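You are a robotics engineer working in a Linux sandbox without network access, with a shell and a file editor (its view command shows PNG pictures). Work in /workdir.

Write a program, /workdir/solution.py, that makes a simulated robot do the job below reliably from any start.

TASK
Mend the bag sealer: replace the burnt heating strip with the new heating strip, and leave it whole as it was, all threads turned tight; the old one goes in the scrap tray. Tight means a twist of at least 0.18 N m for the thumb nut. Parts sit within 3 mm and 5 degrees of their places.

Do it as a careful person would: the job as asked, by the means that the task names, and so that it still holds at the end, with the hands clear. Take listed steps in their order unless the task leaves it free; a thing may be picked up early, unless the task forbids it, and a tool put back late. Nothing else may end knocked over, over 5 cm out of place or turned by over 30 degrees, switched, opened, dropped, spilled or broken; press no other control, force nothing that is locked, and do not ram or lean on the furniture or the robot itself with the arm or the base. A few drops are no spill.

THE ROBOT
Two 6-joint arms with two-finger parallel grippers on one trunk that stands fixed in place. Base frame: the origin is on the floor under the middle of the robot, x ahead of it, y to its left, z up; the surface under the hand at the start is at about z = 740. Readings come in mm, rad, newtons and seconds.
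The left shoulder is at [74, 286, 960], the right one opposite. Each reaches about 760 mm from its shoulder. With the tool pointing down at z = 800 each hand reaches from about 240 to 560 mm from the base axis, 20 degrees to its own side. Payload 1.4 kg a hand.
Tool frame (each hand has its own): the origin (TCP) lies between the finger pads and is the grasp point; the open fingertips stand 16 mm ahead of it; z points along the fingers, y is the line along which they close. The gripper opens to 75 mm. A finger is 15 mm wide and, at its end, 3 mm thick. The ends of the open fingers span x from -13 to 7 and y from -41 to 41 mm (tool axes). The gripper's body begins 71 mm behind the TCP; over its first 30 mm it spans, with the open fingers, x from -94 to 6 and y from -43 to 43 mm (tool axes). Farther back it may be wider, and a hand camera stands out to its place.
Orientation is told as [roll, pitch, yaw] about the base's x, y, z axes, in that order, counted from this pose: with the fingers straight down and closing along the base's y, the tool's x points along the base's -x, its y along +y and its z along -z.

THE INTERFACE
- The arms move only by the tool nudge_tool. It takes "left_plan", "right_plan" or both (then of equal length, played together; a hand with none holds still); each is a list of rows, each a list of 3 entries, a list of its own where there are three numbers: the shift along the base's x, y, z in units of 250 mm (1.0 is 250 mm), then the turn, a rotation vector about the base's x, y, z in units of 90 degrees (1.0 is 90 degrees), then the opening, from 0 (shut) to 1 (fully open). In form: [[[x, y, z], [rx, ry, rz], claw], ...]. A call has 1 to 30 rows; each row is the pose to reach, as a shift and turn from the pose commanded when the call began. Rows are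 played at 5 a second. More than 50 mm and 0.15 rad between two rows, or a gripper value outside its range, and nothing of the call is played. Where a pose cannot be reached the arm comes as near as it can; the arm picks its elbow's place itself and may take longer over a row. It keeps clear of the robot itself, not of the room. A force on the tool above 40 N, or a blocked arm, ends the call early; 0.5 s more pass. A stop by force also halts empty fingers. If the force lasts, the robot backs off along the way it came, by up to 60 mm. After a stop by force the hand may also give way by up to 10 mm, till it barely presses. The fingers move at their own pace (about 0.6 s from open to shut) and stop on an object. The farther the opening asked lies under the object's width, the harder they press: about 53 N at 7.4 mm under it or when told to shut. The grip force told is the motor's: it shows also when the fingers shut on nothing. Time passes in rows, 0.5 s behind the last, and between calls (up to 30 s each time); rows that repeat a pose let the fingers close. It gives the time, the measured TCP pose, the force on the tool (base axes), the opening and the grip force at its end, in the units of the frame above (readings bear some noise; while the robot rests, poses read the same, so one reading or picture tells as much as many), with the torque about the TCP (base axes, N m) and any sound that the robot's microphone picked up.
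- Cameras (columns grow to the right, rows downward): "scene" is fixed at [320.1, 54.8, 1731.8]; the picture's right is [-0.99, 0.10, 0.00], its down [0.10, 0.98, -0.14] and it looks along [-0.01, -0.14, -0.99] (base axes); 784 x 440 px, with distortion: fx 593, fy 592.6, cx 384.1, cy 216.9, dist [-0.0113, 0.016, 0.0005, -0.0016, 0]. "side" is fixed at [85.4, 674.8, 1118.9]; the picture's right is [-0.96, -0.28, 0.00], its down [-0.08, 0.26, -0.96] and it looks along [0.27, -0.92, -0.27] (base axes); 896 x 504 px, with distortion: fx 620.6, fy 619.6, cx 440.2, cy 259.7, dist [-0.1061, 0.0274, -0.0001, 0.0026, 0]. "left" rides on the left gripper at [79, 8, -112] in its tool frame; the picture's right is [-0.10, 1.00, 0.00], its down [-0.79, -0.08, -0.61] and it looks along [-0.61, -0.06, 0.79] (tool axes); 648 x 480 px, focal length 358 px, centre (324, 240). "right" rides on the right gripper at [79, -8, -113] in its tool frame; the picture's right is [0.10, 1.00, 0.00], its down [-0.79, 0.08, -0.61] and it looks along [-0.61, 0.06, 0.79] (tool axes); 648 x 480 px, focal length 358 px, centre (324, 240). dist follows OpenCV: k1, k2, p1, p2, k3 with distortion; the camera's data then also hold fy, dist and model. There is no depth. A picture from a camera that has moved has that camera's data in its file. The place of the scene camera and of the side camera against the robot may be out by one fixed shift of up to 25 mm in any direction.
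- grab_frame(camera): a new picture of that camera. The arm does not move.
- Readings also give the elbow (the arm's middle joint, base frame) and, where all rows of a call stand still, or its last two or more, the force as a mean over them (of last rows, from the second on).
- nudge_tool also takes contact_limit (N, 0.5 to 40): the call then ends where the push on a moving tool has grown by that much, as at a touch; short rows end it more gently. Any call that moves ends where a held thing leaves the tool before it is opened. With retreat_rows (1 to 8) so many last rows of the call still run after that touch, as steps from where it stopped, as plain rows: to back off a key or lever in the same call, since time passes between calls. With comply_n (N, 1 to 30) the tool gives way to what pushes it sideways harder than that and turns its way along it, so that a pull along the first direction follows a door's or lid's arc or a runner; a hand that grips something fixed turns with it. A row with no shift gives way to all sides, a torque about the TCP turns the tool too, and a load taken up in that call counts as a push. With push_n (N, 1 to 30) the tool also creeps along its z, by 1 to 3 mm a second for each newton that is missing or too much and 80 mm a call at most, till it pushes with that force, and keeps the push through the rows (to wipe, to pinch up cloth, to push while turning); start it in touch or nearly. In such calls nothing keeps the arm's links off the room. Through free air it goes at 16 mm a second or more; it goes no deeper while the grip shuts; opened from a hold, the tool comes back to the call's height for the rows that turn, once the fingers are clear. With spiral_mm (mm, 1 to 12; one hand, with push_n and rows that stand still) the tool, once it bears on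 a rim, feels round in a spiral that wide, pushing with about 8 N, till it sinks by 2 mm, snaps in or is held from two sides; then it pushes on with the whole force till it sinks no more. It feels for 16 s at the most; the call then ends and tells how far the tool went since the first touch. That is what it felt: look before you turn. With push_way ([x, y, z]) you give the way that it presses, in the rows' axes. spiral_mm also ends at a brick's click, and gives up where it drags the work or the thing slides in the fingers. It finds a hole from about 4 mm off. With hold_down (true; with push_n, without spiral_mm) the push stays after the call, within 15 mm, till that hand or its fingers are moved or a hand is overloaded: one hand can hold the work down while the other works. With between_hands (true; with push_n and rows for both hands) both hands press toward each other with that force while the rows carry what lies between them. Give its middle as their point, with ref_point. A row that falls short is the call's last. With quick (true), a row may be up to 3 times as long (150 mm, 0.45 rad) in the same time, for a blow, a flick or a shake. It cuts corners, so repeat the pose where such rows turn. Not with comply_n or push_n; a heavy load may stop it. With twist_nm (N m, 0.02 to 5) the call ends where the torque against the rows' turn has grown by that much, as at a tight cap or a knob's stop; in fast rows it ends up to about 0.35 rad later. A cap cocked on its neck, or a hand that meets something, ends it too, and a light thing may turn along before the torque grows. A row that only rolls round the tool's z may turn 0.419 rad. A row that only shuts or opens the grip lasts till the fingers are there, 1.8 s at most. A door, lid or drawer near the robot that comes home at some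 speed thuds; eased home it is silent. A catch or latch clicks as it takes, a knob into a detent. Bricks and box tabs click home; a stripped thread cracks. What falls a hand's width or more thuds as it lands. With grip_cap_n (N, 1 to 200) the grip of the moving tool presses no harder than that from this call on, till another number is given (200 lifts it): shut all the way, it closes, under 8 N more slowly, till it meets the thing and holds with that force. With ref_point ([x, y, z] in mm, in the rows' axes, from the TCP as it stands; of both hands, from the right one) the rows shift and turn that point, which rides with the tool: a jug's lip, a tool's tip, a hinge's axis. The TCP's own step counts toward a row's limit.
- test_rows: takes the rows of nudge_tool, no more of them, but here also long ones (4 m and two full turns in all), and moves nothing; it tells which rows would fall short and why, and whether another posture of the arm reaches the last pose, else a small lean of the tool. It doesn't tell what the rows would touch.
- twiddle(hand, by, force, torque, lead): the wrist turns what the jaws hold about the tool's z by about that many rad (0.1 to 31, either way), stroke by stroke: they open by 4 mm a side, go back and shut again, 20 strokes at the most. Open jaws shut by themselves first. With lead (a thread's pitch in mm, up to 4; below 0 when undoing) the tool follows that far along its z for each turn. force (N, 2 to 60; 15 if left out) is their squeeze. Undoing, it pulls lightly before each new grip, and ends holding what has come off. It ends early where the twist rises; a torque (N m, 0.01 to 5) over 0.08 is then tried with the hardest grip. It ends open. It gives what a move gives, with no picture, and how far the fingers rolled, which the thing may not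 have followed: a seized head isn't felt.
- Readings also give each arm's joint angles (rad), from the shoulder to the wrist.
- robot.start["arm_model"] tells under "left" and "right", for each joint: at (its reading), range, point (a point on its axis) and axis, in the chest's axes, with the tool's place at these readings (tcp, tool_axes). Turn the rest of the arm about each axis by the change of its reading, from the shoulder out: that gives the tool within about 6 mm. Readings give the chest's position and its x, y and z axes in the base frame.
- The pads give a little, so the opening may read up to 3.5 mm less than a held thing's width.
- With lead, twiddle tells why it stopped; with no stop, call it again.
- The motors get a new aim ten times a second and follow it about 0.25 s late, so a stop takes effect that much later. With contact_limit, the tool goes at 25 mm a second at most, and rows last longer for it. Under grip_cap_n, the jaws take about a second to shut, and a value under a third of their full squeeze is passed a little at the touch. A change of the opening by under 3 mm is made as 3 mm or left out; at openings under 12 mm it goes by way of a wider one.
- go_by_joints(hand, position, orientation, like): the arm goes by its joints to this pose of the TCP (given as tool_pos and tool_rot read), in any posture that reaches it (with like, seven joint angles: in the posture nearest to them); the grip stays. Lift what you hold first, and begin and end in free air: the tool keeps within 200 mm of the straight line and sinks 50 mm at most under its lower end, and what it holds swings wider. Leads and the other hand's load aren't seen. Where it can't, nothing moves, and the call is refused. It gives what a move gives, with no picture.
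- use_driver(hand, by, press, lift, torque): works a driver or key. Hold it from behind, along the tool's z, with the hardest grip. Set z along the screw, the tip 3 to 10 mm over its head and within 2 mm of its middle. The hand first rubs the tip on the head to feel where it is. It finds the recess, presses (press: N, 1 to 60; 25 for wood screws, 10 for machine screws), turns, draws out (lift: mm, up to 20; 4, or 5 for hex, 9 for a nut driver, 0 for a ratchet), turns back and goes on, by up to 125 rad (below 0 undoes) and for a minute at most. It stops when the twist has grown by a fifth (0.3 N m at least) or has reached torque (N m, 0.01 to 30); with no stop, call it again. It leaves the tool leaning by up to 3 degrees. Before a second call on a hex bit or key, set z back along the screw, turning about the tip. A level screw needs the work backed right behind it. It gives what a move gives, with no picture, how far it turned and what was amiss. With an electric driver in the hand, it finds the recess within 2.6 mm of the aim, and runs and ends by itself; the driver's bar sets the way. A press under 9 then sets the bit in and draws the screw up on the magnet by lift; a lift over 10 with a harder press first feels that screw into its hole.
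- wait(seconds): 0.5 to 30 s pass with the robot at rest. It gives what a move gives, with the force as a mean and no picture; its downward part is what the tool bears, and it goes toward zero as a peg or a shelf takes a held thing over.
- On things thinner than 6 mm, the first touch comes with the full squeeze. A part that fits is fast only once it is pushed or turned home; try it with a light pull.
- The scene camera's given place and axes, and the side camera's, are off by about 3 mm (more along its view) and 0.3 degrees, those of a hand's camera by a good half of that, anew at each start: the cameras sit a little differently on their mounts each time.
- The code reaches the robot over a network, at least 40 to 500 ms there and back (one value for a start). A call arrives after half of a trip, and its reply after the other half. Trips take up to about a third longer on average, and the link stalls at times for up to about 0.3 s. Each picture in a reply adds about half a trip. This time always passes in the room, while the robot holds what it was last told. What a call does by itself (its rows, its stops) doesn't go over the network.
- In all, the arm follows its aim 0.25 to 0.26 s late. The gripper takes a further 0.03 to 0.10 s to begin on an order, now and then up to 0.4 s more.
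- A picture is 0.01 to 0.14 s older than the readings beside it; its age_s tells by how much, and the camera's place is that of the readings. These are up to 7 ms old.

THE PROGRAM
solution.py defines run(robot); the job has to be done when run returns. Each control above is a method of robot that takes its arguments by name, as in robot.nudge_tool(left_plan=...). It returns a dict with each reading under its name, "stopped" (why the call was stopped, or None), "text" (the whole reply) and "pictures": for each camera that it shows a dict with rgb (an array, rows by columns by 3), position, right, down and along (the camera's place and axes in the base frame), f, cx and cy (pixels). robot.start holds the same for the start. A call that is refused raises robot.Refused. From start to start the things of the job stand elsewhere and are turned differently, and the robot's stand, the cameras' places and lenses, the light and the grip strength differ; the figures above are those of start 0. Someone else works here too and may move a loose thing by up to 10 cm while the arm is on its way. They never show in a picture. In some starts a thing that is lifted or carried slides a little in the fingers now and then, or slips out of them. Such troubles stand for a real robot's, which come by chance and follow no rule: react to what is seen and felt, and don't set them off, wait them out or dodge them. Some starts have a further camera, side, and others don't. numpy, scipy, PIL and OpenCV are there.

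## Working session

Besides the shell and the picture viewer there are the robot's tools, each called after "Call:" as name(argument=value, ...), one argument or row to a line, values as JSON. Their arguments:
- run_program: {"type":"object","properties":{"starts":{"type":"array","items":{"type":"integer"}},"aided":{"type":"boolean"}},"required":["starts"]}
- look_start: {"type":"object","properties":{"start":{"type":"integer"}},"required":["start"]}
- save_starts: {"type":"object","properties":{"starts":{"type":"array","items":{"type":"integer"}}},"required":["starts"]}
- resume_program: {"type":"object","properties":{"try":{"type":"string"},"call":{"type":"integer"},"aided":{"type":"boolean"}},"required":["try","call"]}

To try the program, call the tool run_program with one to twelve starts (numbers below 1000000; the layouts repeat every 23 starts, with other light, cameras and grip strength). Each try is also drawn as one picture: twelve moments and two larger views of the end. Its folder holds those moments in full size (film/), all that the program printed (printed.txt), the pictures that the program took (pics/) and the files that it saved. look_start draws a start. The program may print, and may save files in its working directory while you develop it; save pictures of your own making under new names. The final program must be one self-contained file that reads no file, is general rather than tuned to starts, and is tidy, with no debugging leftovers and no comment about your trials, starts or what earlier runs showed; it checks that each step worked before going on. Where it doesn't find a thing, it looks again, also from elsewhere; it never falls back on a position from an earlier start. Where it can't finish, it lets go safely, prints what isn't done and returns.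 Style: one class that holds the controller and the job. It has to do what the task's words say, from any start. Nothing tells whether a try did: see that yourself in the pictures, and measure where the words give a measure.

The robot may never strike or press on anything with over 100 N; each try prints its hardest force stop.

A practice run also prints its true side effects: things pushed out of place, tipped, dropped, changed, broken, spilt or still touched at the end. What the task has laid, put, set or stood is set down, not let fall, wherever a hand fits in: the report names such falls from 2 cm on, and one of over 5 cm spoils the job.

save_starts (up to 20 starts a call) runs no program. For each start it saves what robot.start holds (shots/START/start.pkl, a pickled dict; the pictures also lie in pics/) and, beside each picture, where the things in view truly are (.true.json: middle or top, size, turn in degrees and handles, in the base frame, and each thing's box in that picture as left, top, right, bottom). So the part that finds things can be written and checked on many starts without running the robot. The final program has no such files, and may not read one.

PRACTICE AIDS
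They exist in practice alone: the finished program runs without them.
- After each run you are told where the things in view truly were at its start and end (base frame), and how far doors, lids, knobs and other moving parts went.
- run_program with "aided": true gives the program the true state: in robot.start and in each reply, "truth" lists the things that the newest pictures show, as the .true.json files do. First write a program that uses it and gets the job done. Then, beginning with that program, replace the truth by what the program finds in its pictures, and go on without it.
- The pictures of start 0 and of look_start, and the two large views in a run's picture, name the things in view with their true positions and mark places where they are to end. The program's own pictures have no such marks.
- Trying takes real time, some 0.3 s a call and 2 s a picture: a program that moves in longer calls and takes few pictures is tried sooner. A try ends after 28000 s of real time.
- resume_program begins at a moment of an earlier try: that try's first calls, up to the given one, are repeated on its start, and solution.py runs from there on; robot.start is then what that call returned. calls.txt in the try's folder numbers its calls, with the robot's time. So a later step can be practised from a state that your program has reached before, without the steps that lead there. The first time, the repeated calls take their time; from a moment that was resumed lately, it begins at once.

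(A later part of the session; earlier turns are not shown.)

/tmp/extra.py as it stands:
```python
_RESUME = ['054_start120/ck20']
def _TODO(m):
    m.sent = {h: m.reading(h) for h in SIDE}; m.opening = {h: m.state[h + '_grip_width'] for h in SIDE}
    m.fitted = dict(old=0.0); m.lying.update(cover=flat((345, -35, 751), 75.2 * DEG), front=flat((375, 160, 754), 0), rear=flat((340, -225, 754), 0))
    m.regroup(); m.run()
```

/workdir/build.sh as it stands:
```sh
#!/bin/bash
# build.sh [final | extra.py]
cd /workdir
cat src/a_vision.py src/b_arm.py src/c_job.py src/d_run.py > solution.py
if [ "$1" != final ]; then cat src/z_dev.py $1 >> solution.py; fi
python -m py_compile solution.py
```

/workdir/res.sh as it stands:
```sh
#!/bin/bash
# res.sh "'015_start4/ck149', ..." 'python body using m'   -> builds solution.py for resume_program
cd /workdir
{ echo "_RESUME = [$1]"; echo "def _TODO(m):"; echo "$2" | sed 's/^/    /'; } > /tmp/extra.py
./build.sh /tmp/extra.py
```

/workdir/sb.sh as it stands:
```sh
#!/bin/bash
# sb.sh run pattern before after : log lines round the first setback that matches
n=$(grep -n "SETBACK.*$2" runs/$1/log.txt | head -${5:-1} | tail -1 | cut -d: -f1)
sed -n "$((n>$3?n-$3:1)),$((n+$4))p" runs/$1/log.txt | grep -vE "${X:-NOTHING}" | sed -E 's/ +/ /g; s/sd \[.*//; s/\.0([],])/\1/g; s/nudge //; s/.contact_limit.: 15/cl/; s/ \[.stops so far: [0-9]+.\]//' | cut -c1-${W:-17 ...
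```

```bash
cd /workdir; grep -h "SETBACK" runs/05[0-4]_*/log.txt | sed -E 's/.*SETBACK //' | sort | uniq -c | sort -rn; ls -d runs/05[0-4]_* | wc -l; grep -l SETBACK runs/05[0-4]_*/log.txt
./res.sh "'054_start120/ck20'" "m.sent = {h: m.reading(h) for h in SIDE}; m.opening = {h: m.state[h + '_grip_width'] for h in SIDE}
m.fitted = dict(old=0.0); m.lying.update(cover=flat((345, -35, 751), 75.2 * DEG), front=flat((375, 160, 754), 0), rear=flat((340, -225, 754), 0))
m.regroup(); m.run()"
```

```text
      9 see_sealer the sealer isn't where it was
      8 fetch the fingers missed the burnt strip
      7 way_to_park no place to put the rear nut down
      6 way_to_park no place to put the burnt strip down
      3 lift the burnt strip slipped out of the fingers
      3 check_seat the strip cover isn't down on both studs
      2 put the strip cover slipped out of the fingers
      2 lift the strip cover slipped out of the fingers
      2 approach the rear nut isn't where it was
      2 approach the front nut isn't where it was
      1 put the scrap tray has moved
      1 put the burnt strip slipped out of the fingers
      1 pass_over the left hand missed the new strip
      1 park the fingers missed the burnt strip
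      1 onto_stud the strip cover doesn't go onto its stud
      1 install the new strip slipped out of the fingers
      1 find_things the burnt strip isn't to be seen
      1 approach the new strip isn't where it was
      1 approach the fingers don't get around the strip cover
60
runs/050_start83/log.txt
runs/050_start84/log.txt
runs/050_start86/log.txt
runs/050_start87/log.txt
runs/050_start90/log.txt
runs/051_start100/log.txt
runs/051_start102/log.txt
runs/051_start92/log.txt
runs/051_start97/log.txt
runs/051_start98/log.txt
runs/053_start103/log.txt
runs/053_start105/log.txt
runs/053_start65/log.txt
runs/054_start112/log.txt
runs/054_start116/log.txt
runs/054_start120/log.txt
runs/054_start65/log.txt
```

Call:
resume_program(
  try="054_start120",
  call=159,
)

```text
start 120: the program ran to its end; ended at 992 s after 283 calls; force stops 0; side effects: none; picture: runs/056_start120/film.png
truly, at the start (base frame, mm): bag sealer middle [445.0, -44.0, 803.0], turned -89.0 degrees; new heating strip middle [221.0, -89.0, 748.0], turned 93.0 degrees; strip cover middle [449.0, -16.0, 823.0], turned -89.0 degrees; thumb nut middle [447.0, 92.0, 836.0], turned -89.0 degrees; thumb nut middle [451.0, -124.0, 836.0], turned -89.0 degrees; scrap tray top [391.0, 277.0, 744.0], turned 177.0 degrees; spares tray middle [245.0, -61.0, 748.0], turned -99.0 degrees; sealer arm middle [454.0, -318.0, 958.0], turned to 140.0 degrees (shut 0.0, open 140.0); scrap tray middle [391.0, 277.0, 748.0], turned 177.0 degrees
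truly, at the end (base frame, mm): bag sealer middle [445.0, -44.0, 803.0], turned -89.0 degrees; new heating strip middle [449.0, -15.0, 821.0], turned 91.0 degrees; strip cover middle [449.0, -15.0, 823.0], turned -89.0 degrees; thumb nut middle [447.0, 92.0, 836.0], turned -135.0 degrees; thumb nut middle [451.0, -124.0, 836.0], turned -143.0 degrees; burnt heating strip middle [395.0, 277.0, 748.0], turned -4.0 degrees; scrap tray top [391.0, 277.0, 744.0], turned 177.0 degrees; sealer arm middle [454.0, -318.0, 958.0], turned to 140.0 degrees (shut 0.0, open 140.0); scrap tray middle [391.0, 277.0, 748.0], turned 177.0 degrees; spares tray middle [245.0, -61.0, 748.0], turned -99.0 degrees
truly, parts that move: sealer arm turns from 0 (shut) to 140 (open) degrees: 140 at the start, 140 to 140 on the way, 140 at the end
resume 054_start120/ck20.pkl 3893.3
Setback: the fingers missed the burnt strip.
The sealer is mended.
cpu 59
```

```bash
cd /workdir; ls runs/054_start112 | grep -v fit; grep -nE "CHECKPOINT|SETBACK|shift" runs/054_start112/log.txt | uniq | cut -c1-420 | head -40; wc -l runs/054_start112/calls.txt
```

```text
calls.txt
ck20.pkl
film.png
log.txt
printed.txt
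solution.py
22:  28.7 #20    shift [-1.66 13.88 10.02  0.    0.   -0.54] mount [-0.38 -0.21  0.33] [-0.35 -0.49 -2.34] {'spares': '[ 344. -228.  744.] [ 0.  0. 78.]', 'scrap': '[432. 180. 744.] [  0.   0. 162.]', 'new': '[ 340.2 -240.6  753.1] [-0.   0.  81.3]'}
23:  28.7 #20 CHECKPOINT survey 20
91: 175.0 #74 CHECKPOINT put 74
92: 175.0 #74 CHECKPOINT unscrew 74
154: 314.2 #122 CHECKPOINT put 122
155: 314.2 #122 CHECKPOINT unscrew 122
167: 325.1 #128 CHECKPOINT lift 128
180: 338.7 #137 CHECKPOINT put 137
193: 350.5 #143 CHECKPOINT lift 143
206: 362.6 #152 CHECKPOINT put 152
217: 378.1 #160 CHECKPOINT lift 160
229: 390.6 #169 CHECKPOINT put 169
244: 405.2 #179 CHECKPOINT lift 179
287: 437.3 #199 CHECKPOINT install 199
300: 454.0 #207 CHECKPOINT lift 207
361: 490.7 #233 CHECKPOINT install 233
375: 505.1 #240 CHECKPOINT lift 240
394: 520.4 #249 CHECKPOINT start_nut 249
441: 649.4 #294 CHECKPOINT screw_on 294
450: 653.5 #296 !! SETBACK approach the rear nut isn't where it was
462: 659.5 #302    shift [ 1.18  3.35  5.5   0.    0.   -0.46] mount [-0.38 -0.21  0.33] [-0.35 -0.49 -2.34] {'spares': '[ 344. -236.  744.] [ 0.  0. 78.]', 'scrap': '[432. 172. 744.] [  0.   0. 162.]', 'old': '[428.9 180.  753. ] [  0.   -0.  161.6]', 'rear': '[ 463.2 -394.3  754. ] [-0. -0.  0.]'}
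463: 659.5 #302 CHECKPOINT regroup 302
464: 659.5 #302 CHECKPOINT regroup 302
471: 659.5 #302 !! SETBACK way_to_park no place to put the rear nut down
480: 659.5 #305    shift [ 1.17  4.22  6.03  0.    0.   -0.51] mount [-0.38 -0.21  0.33] [-0.35 -0.49 -2.34] {'spares': '[ 344. -236.  744.] [ 0.  0. 78.]', 'scrap': '[432. 172. 744.] [  0.   0. 162.]', 'old': '[429.4 180.5 753. ] [  0.   -0.  161.5]', 'rear': '[ 462.7 -394.1  754. ] [-0. -0.  0.]'}
494: 698.2 #331 CHECKPOINT regroup 331
495: 698.2 #331 CHECKPOINT regroup 331
502: 698.2 #331 !! SETBACK way_to_park no place to put the rear nut down
512: 702.2 #335    shift [ 0.82  4.62  7.09  0.    0.   -0.55] mount [-0.38 -0.21  0.33] [-0.35 -0.49 -2.34] {'spares': '[ 344. -236.  744.] [ 0.  0. 78.]', 'scrap': '[432. 172. 744.] [  0.   0. 162.]', 'old': '[429.3 180.7 753. ] [  0.   -0.  161.5]', 'rear': '[ 462.4 -394.6  754. ] [-0. -0.  0.]'}
526: 736.7 #361 CHECKPOINT regroup 361
527: 736.7 #361 CHECKPOINT regroup 361
534: 736.7 #361 !! SETBACK way_to_park no place to put the rear nut down
544: 740.6 #365    shift [ 1.89  3.96  4.36  0.    0.   -0.53] mount [-0.38 -0.21  0.33] [-0.35 -0.49 -2.34] {'spares': '[ 344. -236.  744.] [ 0.  0. 78.]', 'scrap': '[432. 172. 744.] [  0.   0. 162.]', 'old': '[429.6 179.9 753. ] [  0.   -0.  161.5]', 'rear': '[ 463.2 -393.8  754. ] [-0. -0.  0.]'}
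558: 774.6 #391 CHECKPOINT regroup 391
559: 774.6 #391 CHECKPOINT regroup 391
566: 774.6 #391 !! SETBACK way_to_park no place to put the rear nut down
576: 778.7 #395    shift [ 2.    4.24  4.35  0.    0.   -0.55] mount [-0.38 -0.21  0.33] [-0.35 -0.49 -2.34] {'spares': '[ 344. -236.  744.] [ 0.  0. 78.]', 'scrap': '[432. 172. 744.] [  0.   0. 162.]', 'old': '[429.7 180.1 753. ] [  0.   -0.  161.5]', 'rear': '[ 462.9 -393.4  754. ] [-0. -0.  0.]'}
590: 813.1 #421 CHECKPOINT regroup 421
591: 813.1 #421 CHECKPOINT regroup 421
598: 813.1 #421 !! SETBACK way_to_park no place to put the rear nut down
482 runs/054_start112/calls.txt
```

```bash
cd /workdir; ./res.sh "'054_start112/ck20'" "m.sent = {h: m.reading(h) for h in SIDE}; m.opening = {h: m.state[h + '_grip_width'] for h in SIDE}
m.fitted = dict(new=0.0, cover=0.0, front=0.0); m.tight = {'front'}; m.lying.pop('new'); m.lying.update(old=flat((429, 180, 753), 161.5 * DEG), rear=flat((440, -380, 754), 0))
m.regroup(); m.run()"
```

```text
(no output)
```

Call:
resume_program(
  try="054_start112",
  call=296,
)

```text
start 112: the program ran to its end; ended at 846 s after 89 calls; force stops 0; side effects: none; picture: runs/057_start112/film.png
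truly, at the start (base frame, mm): bag sealer middle [531.0, -188.0, 803.0], turned -92.0 degrees; new heating strip middle [346.0, -244.0, 748.0], turned 82.0 degrees; strip cover middle [536.0, -160.0, 823.0], turned -92.0 degrees; thumb nut middle [540.0, -52.0, 836.0], turned -92.0 degrees; thumb nut middle [532.0, -268.0, 836.0], turned -92.0 degrees; burnt heating strip middle [536.0, -160.0, 821.0], turned -92.0 degrees; scrap tray top [433.0, 180.0, 744.0], turned 162.0 degrees; spares tray middle [350.0, -227.0, 748.0], turned -102.0 degrees; sealer arm middle [525.0, -462.0, 958.0], turned to 140.0 degrees (shut 0.0, open 140.0); scrap tray middle [433.0, 180.0, 748.0], turned 162.0 degrees
truly, at the end (base frame, mm): bag sealer middle [530.0, -188.0, 803.0], turned -92.0 degrees; new heating strip middle [535.0, -159.0, 821.0], turned 88.0 degrees; strip cover middle [536.0, -161.0, 823.0], turned -92.0 degrees; thumb nut middle [538.0, -52.0, 836.0], turned -80.0 degrees; thumb nut middle [532.0, -268.0, 836.0], turned -48.0 degrees; burnt heating strip middle [430.0, 189.0, 748.0], turned -18.0 degrees; scrap tray top [433.0, 180.0, 744.0], turned 162.0 degrees; spares tray middle [350.0, -227.0, 748.0], turned -102.0 degrees; sealer arm middle [526.0, -462.0, 958.0], turned to 140.0 degrees (shut 0.0, open 140.0); scrap tray middle [433.0, 180.0, 748.0], turned 162.0 degrees
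truly, parts that move: sealer arm turns from 0 (shut) to 140 (open) degrees: 140 at the start, 140 to 140 on the way, 140 at the end
resume 054_start112/ck20.pkl 6528.7
The sealer is mended.
cpu 8
```

```bash
cd /workdir; cp -r src src_bak9; ./build.sh
```

```text
(no output)
```

Call:
run_program(
  starts=[124,125,126,127,128,129,130,131,132,133,134,135],
)

```text
start 124: the program ran to its end; ended at 977 s after 415 calls; force stops 0; side effects: none; picture: runs/058_start124/film.png
truly, at the start (base frame, mm): bag sealer middle [434.0, -133.0, 803.0], turned -99.0 degrees; new heating strip middle [178.0, -143.0, 744.0], turned 90.0 degrees; strip cover middle [443.0, -106.0, 823.0], turned -99.0 degrees; thumb nut middle [460.0, 0.0, 836.0], turned -99.0 degrees; thumb nut middle [425.0, -213.0, 836.0], turned -99.0 degrees; scrap tray top [326.0, 144.0, 744.0], turned -178.0 degrees; sealer arm middle [394.0, -405.0, 958.0], turned to 140.0 degrees (shut 0.0, open 140.0); spares tray middle [271.0, -161.0, 748.0], turned -92.0 degrees; scrap tray middle [326.0, 144.0, 748.0], turned -178.0 degrees; bag sealer leaflet middle [676.0, -97.0, 873.0], turned -81.0 degrees
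truly, at the end (base frame, mm): bag sealer middle [434.0, -133.0, 803.0], turned -99.0 degrees; strip cover middle [443.0, -105.0, 823.0], turned -99.0 degrees; thumb nut middle [460.0, 1.0, 836.0], turned -166.0 degrees; thumb nut middle [425.0, -213.0, 836.0], turned -149.0 degrees; burnt heating strip middle [332.0, 139.0, 748.0], turned -178.0 degrees; scrap tray top [326.0, 144.0, 744.0], turned -178.0 degrees; sealer arm middle [394.0, -404.0, 958.0], turned to 140.0 degrees (shut 0.0, open 140.0); spares tray middle [271.0, -161.0, 748.0], turned -92.0 degrees; scrap tray middle [326.0, 144.0, 748.0], turned -178.0 degrees
truly, parts that move: sealer arm turns from 0 (shut) to 140 (open) degrees: 140 at the start, 140 to 140 on the way, 140 at the end
Setback: the new strip isn't to be seen.
The sealer is mended.
cpu 71

start 125: the program ran to its end; ended at 1243 s after 577 calls; force stops 0; side effects: none; picture: runs/058_start125/film.png
truly, at the start (base frame, mm): bag sealer middle [485.0, -179.0, 803.0], turned -87.0 degrees; new heating strip middle [308.0, -178.0, 748.0], turned 107.0 degrees; strip cover middle [488.0, -151.0, 823.0], turned -87.0 degrees; thumb nut middle [482.0, -43.0, 836.0], turned -87.0 degrees; thumb nut middle [493.0, -259.0, 836.0], turned -87.0 degrees; scrap tray top [379.0, 182.0, 744.0], turned 171.0 degrees; sealer arm middle [502.0, -453.0, 958.0], turned to 140.0 degrees (shut 0.0, open 140.0); spares tray middle [306.0, -146.0, 748.0], turned -93.0 degrees; scrap tray middle [379.0, 182.0, 748.0], turned 171.0 degrees
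truly, at the end (base frame, mm): bag sealer middle [485.0, -179.0, 803.0], turned -87.0 degrees; new heating strip middle [488.0, -151.0, 821.0], turned -87.0 degrees; strip cover middle [489.0, -152.0, 823.0], turned -87.0 degrees; thumb nut middle [482.0, -43.0, 836.0], turned -160.0 degrees; thumb nut middle [493.0, -259.0, 836.0], turned -124.0 degrees; burnt heating strip middle [385.0, 182.0, 748.0], turned 170.0 degrees; scrap tray top [379.0, 182.0, 744.0], turned 171.0 degrees; sealer arm middle [502.0, -453.0, 958.0], turned to 140.0 degrees (shut 0.0, open 140.0); spares tray middle [307.0, -146.0, 748.0], turned -93.0 degrees; scrap tray middle [379.0, 182.0, 748.0], turned 171.0 degrees
truly, parts that move: sealer arm turns from 0 (shut) to 140 (open) degrees: 140 at the start, 140 to 140 on the way, 140 at the end
Setback: the new strip isn't down on both studs.
Setback: the new strip isn't down on both studs.
Setback: the new strip isn't down on both studs.
Setback: the new strip isn't down on both studs.
The sealer is mended.
cpu 137

start 126: the program ran to its end; ended at 779 s after 337 calls; force stops 0; side effects: none; picture: runs/058_start126/film.png
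truly, at the start (base frame, mm): bag sealer middle [445.0, -112.0, 803.0], turned -69.0 degrees; new heating strip middle [243.0, -209.0, 748.0], turned -86.0 degrees; strip cover middle [438.0, -85.0, 823.0], turned -69.0 degrees; thumb nut middle [399.0, 16.0, 836.0], turned -69.0 degrees; thumb nut middle [478.0, -185.0, 836.0], turned -69.0 degrees; scrap tray top [337.0, 185.0, 744.0], turned 168.0 degrees; spares tray middle [238.0, -210.0, 748.0], turned -86.0 degrees; scrap tray middle [337.0, 185.0, 748.0], turned 168.0 degrees; sealer arm middle [549.0, -366.0, 958.0], turned to 140.0 degrees (shut 0.0, open 140.0); bag sealer leaflet middle [674.0, -106.0, 873.0], turned -87.0 degrees
truly, at the end (base frame, mm): bag sealer middle [444.0, -112.0, 803.0], turned -68.0 degrees; new heating strip middle [438.0, -84.0, 821.0], turned -69.0 degrees; strip cover middle [438.0, -85.0, 823.0], turned -69.0 degrees; thumb nut middle [398.0, 16.0, 836.0], turned -130.0 degrees; thumb nut middle [477.0, -185.0, 836.0], turned -127.0 degrees; burnt heating strip middle [361.0, 203.0, 748.0], turned -11.0 degrees; scrap tray top [337.0, 185.0, 744.0], turned 168.0 degrees; spares tray middle [238.0, -210.0, 748.0], turned -86.0 degrees; sealer arm middle [549.0, -366.0, 958.0], turned to 140.0 degrees (shut 0.0, open 140.0); scrap tray middle [337.0, 185.0, 748.0], turned 168.0 degrees
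truly, parts that move: sealer arm turns from 0 (shut) to 140 (open) degrees: 140 at the start, 140 to 140 on the way, 140 at the end
The sealer is mended.
cpu 32

start 127: the program ran to its end; ended at 785 s after 346 calls; force stops 0; side effects: none; picture: runs/058_start127/film.png
truly, at the start (base frame, mm): bag sealer middle [423.0, -94.0, 803.0], turned -104.0 degrees; new heating strip middle [257.0, -114.0, 748.0], turned -92.0 degrees; strip cover middle [434.0, -68.0, 823.0], turned -104.0 degrees; thumb nut middle [460.0, 37.0, 836.0], turned -104.0 degrees; thumb nut middle [408.0, -173.0, 836.0], turned -104.0 degrees; scrap tray top [339.0, 177.0, 744.0], turned 179.0 degrees; sealer arm middle [362.0, -362.0, 958.0], turned to 140.0 degrees (shut 0.0, open 140.0); spares tray middle [246.0, -123.0, 748.0], turned -83.0 degrees; scrap tray middle [339.0, 177.0, 748.0], turned 179.0 degrees; bag sealer leaflet middle [678.0, -103.0, 873.0], turned -77.0 degrees
truly, at the end (base frame, mm): bag sealer middle [423.0, -95.0, 803.0], turned -104.0 degrees; new heating strip middle [435.0, -68.0, 821.0], turned -104.0 degrees; strip cover middle [435.0, -68.0, 823.0], turned -104.0 degrees; thumb nut middle [459.0, 37.0, 836.0], turned -166.0 degrees; thumb nut middle [408.0, -173.0, 836.0], turned -69.0 degrees; burnt heating strip middle [322.0, 155.0, 748.0], turned 179.0 degrees; scrap tray top [339.0, 177.0, 744.0], turned 179.0 degrees; sealer arm middle [362.0, -362.0, 958.0], turned to 140.0 degrees (shut 0.0, open 140.0); spares tray middle [246.0, -123.0, 748.0], turned -83.0 degrees; scrap tray middle [339.0, 177.0, 748.0], turned 179.0 degrees
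truly, parts that move: sealer arm turns from 0 (shut) to 140 (open) degrees: 140 at the start, 140 to 140 on the way, 140 at the end
The sealer is mended.
cpu 30

start 128: the program ran to its end; ended at 832 s after 354 calls; force stops 0; side effects: none; picture: runs/058_start128/film.png
truly, at the start (base frame, mm): bag sealer middle [473.0, -109.0, 803.0], turned -80.0 degrees; new heating strip middle [254.0, -210.0, 748.0], turned -85.0 degrees; strip cover middle [472.0, -81.0, 823.0], turned -80.0 degrees; thumb nut middle [454.0, 26.0, 836.0], turned -80.0 degrees; thumb nut middle [490.0, -187.0, 836.0], turned -80.0 degrees; burnt heating strip middle [472.0, -81.0, 821.0], turned -80.0 degrees; scrap tray top [385.0, 193.0, 744.0], turned -175.0 degrees; sealer arm middle [523.0, -379.0, 958.0], turned to 140.0 degrees (shut 0.0, open 140.0); spares tray middle [249.0, -211.0, 748.0], turned -85.0 degrees; scrap tray middle [385.0, 193.0, 748.0], turned -175.0 degrees; bag sealer leaflet middle [676.0, -152.0, 873.0], turned -87.0 degrees
truly, at the end (base frame, mm): bag sealer middle [473.0, -109.0, 803.0], turned -80.0 degrees; new heating strip middle [472.0, -81.0, 821.0], turned -80.0 degrees; strip cover middle [472.0, -80.0, 823.0], turned 100.0 degrees; thumb nut middle [454.0, 26.0, 836.0], turned -149.0 degrees; thumb nut middle [490.0, -187.0, 836.0], turned -115.0 degrees; burnt heating strip middle [385.0, 190.0, 748.0], turned 4.0 degrees; scrap tray top [385.0, 193.0, 744.0], turned -175.0 degrees; spares tray middle [249.0, -211.0, 748.0], turned -85.0 degrees; sealer arm middle [523.0, -379.0, 958.0], turned to 140.0 degrees (shut 0.0, open 140.0); scrap tray middle [385.0, 193.0, 748.0], turned -175.0 degrees
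truly, parts that move: sealer arm turns from 0 (shut) to 140 (open) degrees: 140 at the start, 140 to 140 on the way, 140 at the end
The sealer is mended.
cpu 32

start 129: the program ran to its end; ended at 918 s after 394 calls; force stops 0; side effects: none; picture: runs/058_start129/film.png
truly, at the start (base frame, mm): bag sealer middle [502.0, -123.0, 803.0], turned -110.0 degrees; new heating strip middle [325.0, -65.0, 748.0], turned -87.0 degrees; strip cover middle [516.0, -98.0, 823.0], turned -110.0 degrees; thumb nut middle [553.0, 3.0, 836.0], turned -110.0 degrees; thumb nut middle [478.0, -199.0, 836.0], turned -110.0 degrees; scrap tray top [406.0, 271.0, 744.0], turned 169.0 degrees; sealer arm middle [411.0, -382.0, 958.0], turned to 140.0 degrees (shut 0.0, open 140.0); spares tray middle [320.0, -65.0, 748.0], turned -87.0 degrees; scrap tray middle [406.0, 271.0, 748.0], turned 169.0 degrees
truly, at the end (base frame, mm): bag sealer middle [501.0, -123.0, 803.0], turned -110.0 degrees; new heating strip middle [515.0, -97.0, 821.0], turned -110.0 degrees; strip cover middle [515.0, -99.0, 823.0], turned -110.0 degrees; thumb nut middle [552.0, 4.0, 836.0], turned -105.0 degrees; thumb nut middle [478.0, -199.0, 836.0], turned -91.0 degrees; burnt heating strip middle [413.0, 270.0, 748.0], turned -12.0 degrees; scrap tray top [406.0, 271.0, 744.0], turned 169.0 degrees; sealer arm middle [411.0, -382.0, 958.0], turned to 140.0 degrees (shut 0.0, open 140.0); scrap tray middle [406.0, 271.0, 748.0], turned 169.0 degrees; spares tray middle [320.0, -65.0, 748.0], turned -87.0 degrees
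truly, parts that move: sealer arm turns from 0 (shut) to 140 (open) degrees: 140 at the start, 140 to 140 on the way, 140 at the end
The sealer is mended.
cpu 32

start 130: the program ran to its end; ended at 867 s after 363 calls; force stops 0; side effects: none; picture: runs/058_start130/film.png
truly, at the start (base frame, mm): bag sealer middle [415.0, -167.0, 803.0], turned -99.0 degrees; new heating strip middle [257.0, -172.0, 748.0], turned -89.0 degrees; strip cover middle [423.0, -139.0, 823.0], turned -99.0 degrees; thumb nut middle [440.0, -33.0, 836.0], turned -99.0 degrees; thumb nut middle [406.0, -246.0, 836.0], turned -99.0 degrees; scrap tray top [341.0, 165.0, 744.0], turned -161.0 degrees; sealer arm middle [376.0, -438.0, 958.0], turned to 140.0 degrees (shut 0.0, open 140.0); spares tray middle [252.0, -173.0, 748.0], turned -89.0 degrees; scrap tray middle [341.0, 165.0, 748.0], turned -161.0 degrees; bag sealer leaflet middle [676.0, -119.0, 873.0], turned -87.0 degrees
truly, at the end (base frame, mm): bag sealer middle [415.0, -166.0, 803.0], turned -99.0 degrees; new heating strip middle [423.0, -138.0, 821.0], turned -99.0 degrees; strip cover middle [424.0, -138.0, 823.0], turned -99.0 degrees; thumb nut middle [440.0, -32.0, 836.0], turned -159.0 degrees; thumb nut middle [406.0, -246.0, 836.0], turned -151.0 degrees; burnt heating strip middle [343.0, 165.0, 748.0], turned -160.0 degrees; scrap tray top [341.0, 165.0, 744.0], turned -161.0 degrees; sealer arm middle [376.0, -438.0, 958.0], turned to 140.0 degrees (shut 0.0, open 140.0); spares tray middle [252.0, -172.0, 748.0], turned -89.0 degrees; scrap tray middle [341.0, 165.0, 748.0], turned -161.0 degrees
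truly, parts that move: sealer arm turns from 0 (shut) to 140 (open) degrees: 140 at the start, 140 to 140 on the way, 140 at the end
The sealer is mended.
cpu 30

start 131: the program ran to its end; ended at 921 s after 438 calls; force stops 0; side effects: none; picture: runs/058_start131/film.png
truly, at the start (base frame, mm): bag sealer middle [443.0, -125.0, 803.0], turned -69.0 degrees; new heating strip middle [261.0, -131.0, 748.0], turned -85.0 degrees; strip cover middle [437.0, -98.0, 823.0], turned -69.0 degrees; thumb nut middle [399.0, 3.0, 836.0], turned -69.0 degrees; thumb nut middle [475.0, -199.0, 836.0], turned -69.0 degrees; burnt heating strip middle [437.0, -98.0, 821.0], turned -69.0 degrees; scrap tray top [338.0, 145.0, 744.0], turned -172.0 degrees; sealer arm middle [545.0, -380.0, 958.0], turned to 140.0 degrees (shut 0.0, open 140.0); scrap tray middle [338.0, 145.0, 748.0], turned -172.0 degrees; spares tray middle [256.0, -131.0, 748.0], turned -85.0 degrees; bag sealer leaflet middle [679.0, -92.0, 873.0], turned -95.0 degrees
truly, at the end (base frame, mm): bag sealer middle [443.0, -125.0, 803.0], turned -69.0 degrees; new heating strip middle [438.0, -98.0, 821.0], turned -69.0 degrees; strip cover middle [437.0, -99.0, 823.0], turned -69.0 degrees; thumb nut middle [398.0, 3.0, 836.0], turned -132.0 degrees; thumb nut middle [475.0, -199.0, 836.0], turned -139.0 degrees; burnt heating strip middle [338.0, 138.0, 748.0], turned -171.0 degrees; scrap tray top [338.0, 145.0, 744.0], turned -172.0 degrees; sealer arm middle [545.0, -380.0, 958.0], turned to 140.0 degrees (shut 0.0, open 140.0); spares tray middle [256.0, -131.0, 748.0], turned -85.0 degrees; scrap tray middle [338.0, 145.0, 748.0], turned -172.0 degrees
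truly, parts that move: sealer arm turns from 0 (shut) to 140 (open) degrees: 140 at the start, 140 to 140 on the way, 140 at the end
Setback: the strip cover isn't where it was.
The sealer is mended.
cpu 41

start 132: the program ran to its end; ended at 860 s after 358 calls; force stops 0; side effects: none; picture: runs/058_start132/film.png
truly, at the start (base frame, mm): bag sealer middle [445.0, -23.0, 803.0], turned -84.0 degrees; new heating strip middle [267.0, -30.0, 748.0], turned 94.0 degrees; strip cover middle [445.0, 6.0, 823.0], turned -84.0 degrees; thumb nut middle [433.0, 113.0, 836.0], turned -84.0 degrees; thumb nut middle [457.0, -102.0, 836.0], turned -84.0 degrees; scrap tray top [460.0, 255.0, 744.0], turned 172.0 degrees; sealer arm middle [479.0, -295.0, 958.0], turned to 140.0 degrees (shut 0.0, open 140.0); spares tray middle [298.0, 2.0, 748.0], turned -90.0 degrees; scrap tray middle [460.0, 255.0, 748.0], turned 172.0 degrees; bag sealer leaflet middle [721.0, -84.0, 873.0], turned -84.0 degrees
truly, at the end (base frame, mm): bag sealer middle [444.0, -23.0, 803.0], turned -84.0 degrees; new heating strip middle [444.0, 6.0, 821.0], turned 96.0 degrees; strip cover middle [446.0, 6.0, 823.0], turned -84.0 degrees; thumb nut middle [433.0, 113.0, 836.0], turned -140.0 degrees; thumb nut middle [457.0, -102.0, 836.0], turned -141.0 degrees; burnt heating strip middle [462.0, 250.0, 748.0], turned -9.0 degrees; scrap tray top [460.0, 255.0, 744.0], turned 172.0 degrees; sealer arm middle [479.0, -295.0, 958.0], turned to 140.0 degrees (shut 0.0, open 140.0); scrap tray middle [460.0, 255.0, 748.0], turned 172.0 degrees; spares tray middle [298.0, 2.0, 748.0], turned -90.0 degrees
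truly, parts that move: sealer arm turns from 0 (shut) to 140 (open) degrees: 140 at the start, 140 to 140 on the way, 140 at the end
The sealer is mended.
cpu 28

start 133: the program ran to its end; ended at 766 s after 335 calls; force stops 0; side effects: none; picture: runs/058_start133/film.png
truly, at the start (base frame, mm): bag sealer middle [451.0, -224.0, 803.0], turned -82.0 degrees; new heating strip middle [240.0, -113.0, 748.0], turned -82.0 degrees; strip cover middle [451.0, -196.0, 823.0], turned -82.0 degrees; thumb nut middle [436.0, -89.0, 836.0], turned -82.0 degrees; thumb nut middle [467.0, -303.0, 836.0], turned -82.0 degrees; burnt heating strip middle [451.0, -196.0, 821.0], turned -82.0 degrees; scrap tray top [336.0, 150.0, 744.0], turned -177.0 degrees; spares tray middle [235.0, -114.0, 748.0], turned -82.0 degrees; scrap tray middle [336.0, 150.0, 748.0], turned -177.0 degrees; sealer arm middle [494.0, -495.0, 958.0], turned to 140.0 degrees (shut 0.0, open 140.0); bag sealer leaflet middle [677.0, -111.0, 873.0], turned -96.0 degrees
truly, at the end (base frame, mm): bag sealer middle [452.0, -224.0, 803.0], turned -82.0 degrees; new heating strip middle [452.0, -195.0, 821.0], turned -82.0 degrees; strip cover middle [452.0, -194.0, 823.0], turned -82.0 degrees; thumb nut middle [436.0, -89.0, 836.0], turned -147.0 degrees; thumb nut middle [467.0, -302.0, 836.0], turned -141.0 degrees; burnt heating strip middle [335.0, 148.0, 748.0], turned -177.0 degrees; scrap tray top [336.0, 150.0, 744.0], turned -177.0 degrees; sealer arm middle [494.0, -495.0, 958.0], turned to 140.0 degrees (shut 0.0, open 140.0); spares tray middle [235.0, -114.0, 748.0], turned -82.0 degrees; scrap tray middle [336.0, 150.0, 748.0], turned -177.0 degrees
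truly, parts that move: sealer arm turns from 0 (shut) to 140 (open) degrees: 140 at the start, 140 to 140 on the way, 140 at the end
The sealer is mended.
cpu 29

start 134: the program ran to its end; ended at 882 s after 368 calls; force stops 0; side effects: none; picture: runs/058_start134/film.png
truly, at the start (base frame, mm): bag sealer middle [460.0, -228.0, 803.0], turned -100.0 degrees; new heating strip middle [221.0, -241.0, 748.0], turned -91.0 degrees; strip cover middle [469.0, -201.0, 823.0], turned -100.0 degrees; thumb nut middle [487.0, -95.0, 836.0], turned -100.0 degrees; thumb nut middle [451.0, -308.0, 836.0], turned -100.0 degrees; scrap tray top [361.0, 126.0, 744.0], turned -174.0 degrees; sealer arm middle [418.0, -499.0, 958.0], turned to 140.0 degrees (shut 0.0, open 140.0); scrap tray middle [361.0, 126.0, 748.0], turned -174.0 degrees; spares tray middle [246.0, -206.0, 748.0], turned -101.0 degrees; bag sealer leaflet middle [677.0, -177.0, 873.0], turned -92.0 degrees
truly, at the end (base frame, mm): bag sealer middle [460.0, -228.0, 803.0], turned -100.0 degrees; new heating strip middle [469.0, -201.0, 821.0], turned -99.0 degrees; strip cover middle [470.0, -202.0, 823.0], turned -100.0 degrees; thumb nut middle [487.0, -95.0, 836.0], turned -156.0 degrees; thumb nut middle [451.0, -308.0, 836.0], turned -148.0 degrees; burnt heating strip middle [369.0, 131.0, 748.0], turned -173.0 degrees; scrap tray top [361.0, 126.0, 744.0], turned -174.0 degrees; sealer arm middle [418.0, -499.0, 958.0], turned to 140.0 degrees (shut 0.0, open 140.0); spares tray middle [246.0, -206.0, 748.0], turned -101.0 degrees; scrap tray middle [361.0, 126.0, 748.0], turned -174.0 degrees
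truly, parts that move: sealer arm turns from 0 (shut) to 140 (open) degrees: 140 at the start, 140 to 140 on the way, 140 at the end
The sealer is mended.
cpu 28

start 135: the program ran to its end; ended at 867 s after 389 calls; force stops 0; side effects: none; picture: runs/058_start135/film.png
truly, at the start (base frame, mm): bag sealer middle [531.0, -188.0, 803.0], turned -92.0 degrees; new heating strip middle [345.0, -244.0, 748.0], turned 82.0 degrees; strip cover middle [536.0, -160.0, 823.0], turned -92.0 degrees; thumb nut middle [540.0, -52.0, 836.0], turned -92.0 degrees; thumb nut middle [532.0, -268.0, 836.0], turned -92.0 degrees; scrap tray top [433.0, 180.0, 744.0], turned 162.0 degrees; spares tray middle [350.0, -227.0, 748.0], turned -102.0 degrees; sealer arm middle [525.0, -462.0, 958.0], turned to 140.0 degrees (shut 0.0, open 140.0); scrap tray middle [433.0, 180.0, 748.0], turned 162.0 degrees
truly, at the end (base frame, mm): bag sealer middle [531.0, -188.0, 803.0], turned -92.0 degrees; new heating strip middle [536.0, -159.0, 821.0], turned 88.0 degrees; strip cover middle [536.0, -161.0, 823.0], turned -92.0 degrees; thumb nut middle [539.0, -52.0, 836.0], turned -100.0 degrees; thumb nut middle [532.0, -268.0, 836.0], turned -136.0 degrees; burnt heating strip middle [446.0, 182.0, 748.0], turned 163.0 degrees; scrap tray top [433.0, 180.0, 744.0], turned 162.0 degrees; spares tray middle [350.0, -227.0, 748.0], turned -102.0 degrees; sealer arm middle [526.0, -462.0, 958.0], turned to 140.0 degrees (shut 0.0, open 140.0); scrap tray middle [433.0, 180.0, 748.0], turned 162.0 degrees
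truly, parts that move: sealer arm turns from 0 (shut) to 140 (open) degrees: 140 at the start, 140 to 140 on the way, 140 at the end
The sealer is mended.
cpu 33
```

```bash
cd /workdir; W=200 ./sb.sh 058_start125 "down on both" 26 16 1; echo ------; grep -n -B4 "SETBACK" runs/058_start125/log.txt | grep -E "locate|seated" | cut -c1-170
```

```text
 436.7 #191 peck 1 [ -0.23 -0.2 -16.27] -0.19
 437.9 #192 r n3 d[ 0. 0. -5.] r[0. 0. 0.] -> [490.9, -225.3, 847.9] F[-0.5, -0.8, 0.5] M[-0.01, 0.01, -0.02] w13.0 54N 
 437.9 #193 locate 38 new_strip_model span 6 share 0.9 vis 0.4 chg [ 1.21 0.08 1.14 -0.12 0.57 -0.09] 
 437.9 #193 locate 39 new_strip_model span 30 share 0.9 vis 0.41 chg [ 0.58 0.07 1.16 -0.16 2.31 -0. ] 
 437.9 #193 held [-72.1 -0.1 8.7] [-179.8 -0.8 -179.9]
 437.9 #193 locate 40 sealer_model span 8 share 0.93 vis 0.26 chg [ 0.69 0.15 0.27 -0.13 0.12 0.08] 
 437.9 #193 down 1 [ 0.01 -0.34 -11.27] -0.15
 437.9 #193 astray [ 0.01 -0.34 -11.27] -0.15
 443.6 #194 r n22 d[-0.5 1.9 -3.8] r[-6.7 -0.3 1. ] -> [490.6, -223.6, 839] F[0.2, 0.8, -1.1] M[-0.01, 0.01, -0.1] w13.0 54N 
 444.8 #195 r n3 d[ 0.6 0.1 -0.2] r[-0.3 -0. -1. ] -> [490.8, -223.1, 841.3] F[-0.8, -0.1, -0.9] M[-0.01, -0.01, 0.02] w13.0 54N 
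 446.4 #196 r n5 d[ 0. -0.3 -11.1] r[ 1.5 0.1 -0. ] -> [491, -223.4, 833.9] F[-0.5, 0.9, 1.3] M[-0.05, 0.03, 0] w13.0 54N 
 446.4 #197 locate 41 new_strip_model span 6 share 0.87 vis 0.4 chg [ 1.22 0.09 0.96 -0.15 0.49 -0.06] 
 446.4 #197 locate 42 new_strip_model span 30 share 0.84 vis 0.41 chg [ 0.48 0.08 1.16 -0.12 2.39 0.06] 
 446.4 #197 held [-72.1 -0. 8.8] [-179.8 -0.7 -179.9]
 446.4 #197 locate 43 sealer_model span 8 share 0.92 vis 0.24 chg [-0.7 -0.12 0.46 0.02 0.2 -0.05] 
 446.4 #197 seated [1.92 0.23 0.21] [ 1.92 0.21 -0.76]
 448.0 #198 r n2 d[-0. 0.8 3.9] r[ 0.2 -0.2 -0.1] -> [490.8, -222.9, 834.2] F[0.2, 1.4, 0.5] M[-0.07, -0.01, -0.01] w13.0 54N 
 449.4 #199 r n3 d[ 0. -0. 0.] r[-0. 0. 0.] -> [490.8, -223, 834.6] F[-0.9, -0.3, -0.3] M[-0.01, -0.02, 0.01] w25.0 0N 
 450.9 #200 r n4 d[-0.2 0.4 28.8] r[ 0. -0.1 0.1] -> [490.6, -222.4, 859.6] F[1, -0.5, -0.3] M[0, 0, 0.04] w25.0 0N 
 450.9 #200 > check_seat new
 454.3 #201 r n14 d[-252.5 -119.1 131.7] r[ -0.2 0.4 -93.5] -> [238.7, -342.7, 994.6] F[0.2, 0, 0.4] M[-0.03, -0.03, -0.02] w25.0 0N 
 458.0 #202 l n15 d[ 206. -417.3 -82.6] r[ -2.3 -14.8 -61.9] -> [449.4, -20.2, 911.4] F[-2.2, 2.1, -1.2] M[-0.02, -0.01, 0.03] w74.9 0N 
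 458.0 #203 locate 44 sealer_model span 8 share 0.85 vis 0.53 chg [ 5.64 0.75 -0.52 -0.06 0.18 -0.05] 
 458.0 #203 locate 45 new_strip_model span 2 share 0.74 vis 0.47 chg [-0.72 -0.28 0.11 0.16 -1.33 0.6 ] 
 458.0 #203 locate 46 new_strip_model span 2 share 0.38 vis 0.44 chg [-0.55 0.3 -0.37 0.21 0.73 2.33] 
 458.0 #203 seated [-0.82 -0.3 0.11] [-0.89 1.95 5.14]
 458.0 #203 !! SETBACK check_seat the new strip isn't down on both studs
 458.0 #203 > regroup
 458.0 #203 > regroup
 458.0 #203 > find_things
 462.0 #204 l n15 d[-208.5 417.6 78.5] r[ 2.3 15.3 61. ] -> [240.2, 395.9, 987.4] F[0, -0.6, 0.3] M[0.02, -0.04, -0.04] w74.9 0N 
 462.0 #207 locate 47 sealer_model span 10 share 0.76 vis 0.98 chg [-3.94 1.96 0.78 -0. -0.08 0.87] 
 462.0 #207 locate 48 cover_model span 6 share 0.95 vis 1.0 chg [-0.16 -1.54 -0.01 0. -0. -0.14] 
 462.0 #207 locate 49 cover_model span 6 share 0.38 vis 1.0 chg [-0. -1.53 -0. 0. -0. -0.12] 
 462.0 #207 locate 50 cover_model span 6 share 0.37 vis 1.0 chg [ 0.04 1.17 -0.01 0. -0. -2.08] 
 462.0 #207 locate 51 nut_model span 6 share 0.9 vis 1.0 chg [-0.84 0.18 0. 0. 0. -0. ] 
 462.0 #207 locate 52 nut_model span 6 share 0.35 vis 0.1 chg [-2.89 5.61 -0.03 0. 0. 0. ] 
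 462.0 #207 locate 53 old_strip_model span 6 share 0.62 vis 0.78 chg [2.27 0.09 0.03 0.01 0. 0.74] 
 462.0 #207 locate 54 old_strip_model span 6 share 0.53 vis 1.0 chg [ 5. 0.61 0.04 0.01 0. -1.25] 
 462.0 #207 locate 55 old_strip_model span 6 share 0.3 vis 0.66 chg [ 7.65 -10.9 -0.02 -0. -0. 1.19] 
 462.0 #207 locate 56 nut_model span 6 share 0.76 vis 1.0 chg [-0.29 -1.1 -0.01 -0. -0. 0. ] 
 462.0 #207 locate 57 new_strip_model span 6 share 0.19 vis 0.87 chg [-2.52 7.9 0.01 -0. 0. -0.73] 
 462.0 #207 locate 58 new_strip_model span 6 share 0.19 vis 0.73 chg [-1.32 8.71 0. -0. 0. -0.83] 
------
292- 458.0 #203   locate 44 sealer_model span 8 share 0.85 vis 0.53 chg [ 5.64  0.75 -0.52 -0.06  0.18 -0.05] sd [0.67 0.75 1.37 0.53 0.59 0.38]
293- 458.0 #203   locate 45 new_strip_model span 2 share 0.74 vis 0.47 chg [-0.72 -0.28  0.11  0.16 -1.33  0.6 ] sd [0.82 0.55 0.84 0.46 0.4  0.24]
294- 458.0 #203   locate 46 new_strip_model span 2 share 0.38 vis 0.44 chg [-0.55  0.3  -0.37  0.21  0.73  2.33] sd [0.94 0.6  0.85 0.49 0.39 0.23]
295- 458.0 #203    seated [-0.82 -0.3   0.11] [-0.89  1.95  5.14]
410- 553.8 #251   locate 88 sealer_model span 8 share 0.92 vis 0.49 chg [ 0.03  0.55  0.32 -0.09  0.72 -0.54] sd [0.63 0.66 1.29 0.52 0.55 0.34]
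411- 553.8 #251   locate 89 new_strip_model span 2 share 0.49 vis 0.44 chg [-0.63 -0.46  0.14  0.23 -0.46  0.23] sd [0.84 0.55 0.86 0.47 0.44 0.24]
412- 553.8 #251   locate 90 new_strip_model span 2 share 0.4 vis 0.39 chg [-0.55  0.58 -0.48  0.18  0.43  2.3 ] sd [0.92 0.62 0.88 0.49 0.39 0.23]
544- 662.6 #308   locate 137 sealer_model span 8 share 0.86 vis 0.49 chg [ 0.22  0.37 -0.1  -0.08  0.33 -0.24] sd [0.64 0.66 1.29 0.53 0.63 0.39]
545- 662.6 #308   locate 138 new_strip_model span 2 share 0.48 vis 0.44 chg [-0.35 -0.58  0.26  0.15 -0.26  0.14] sd [0.88 0.54 0.86 0.47 0.48 0.26]
546- 662.6 #308   locate 139 new_strip_model span 2 share 0.4 vis 0.39 chg [-0.66  0.41 -0.4   0.2   0.7   2.19] sd [0.94 0.63 0.88 0.49 0.4  0.23]
667- 759.4 #359   locate 183 sealer_model span 8 share 0.89 vis 0.48 chg [ 0.26  0.54  0.16  0.06  0.3  -0.32] sd [0.65 0.66 1.3  0.54 0.63 0.39]
668- 759.4 #359   locate 184 new_strip_model span 2 share 0.53 vis 0.42 chg [-0.67 -0.55  0.17  0.24 -0.41  0.23] sd [0.84 0.56 0.86 0.47 0.44 0.25]
669- 759.4 #359   locate 185 new_strip_model span 2 share 0.38 vis 0.38 chg [-0.54  0.59 -0.47  0.16  0.55  2.23] sd [0.95 0.64 0.88 0.49 0.4  0.23]
```

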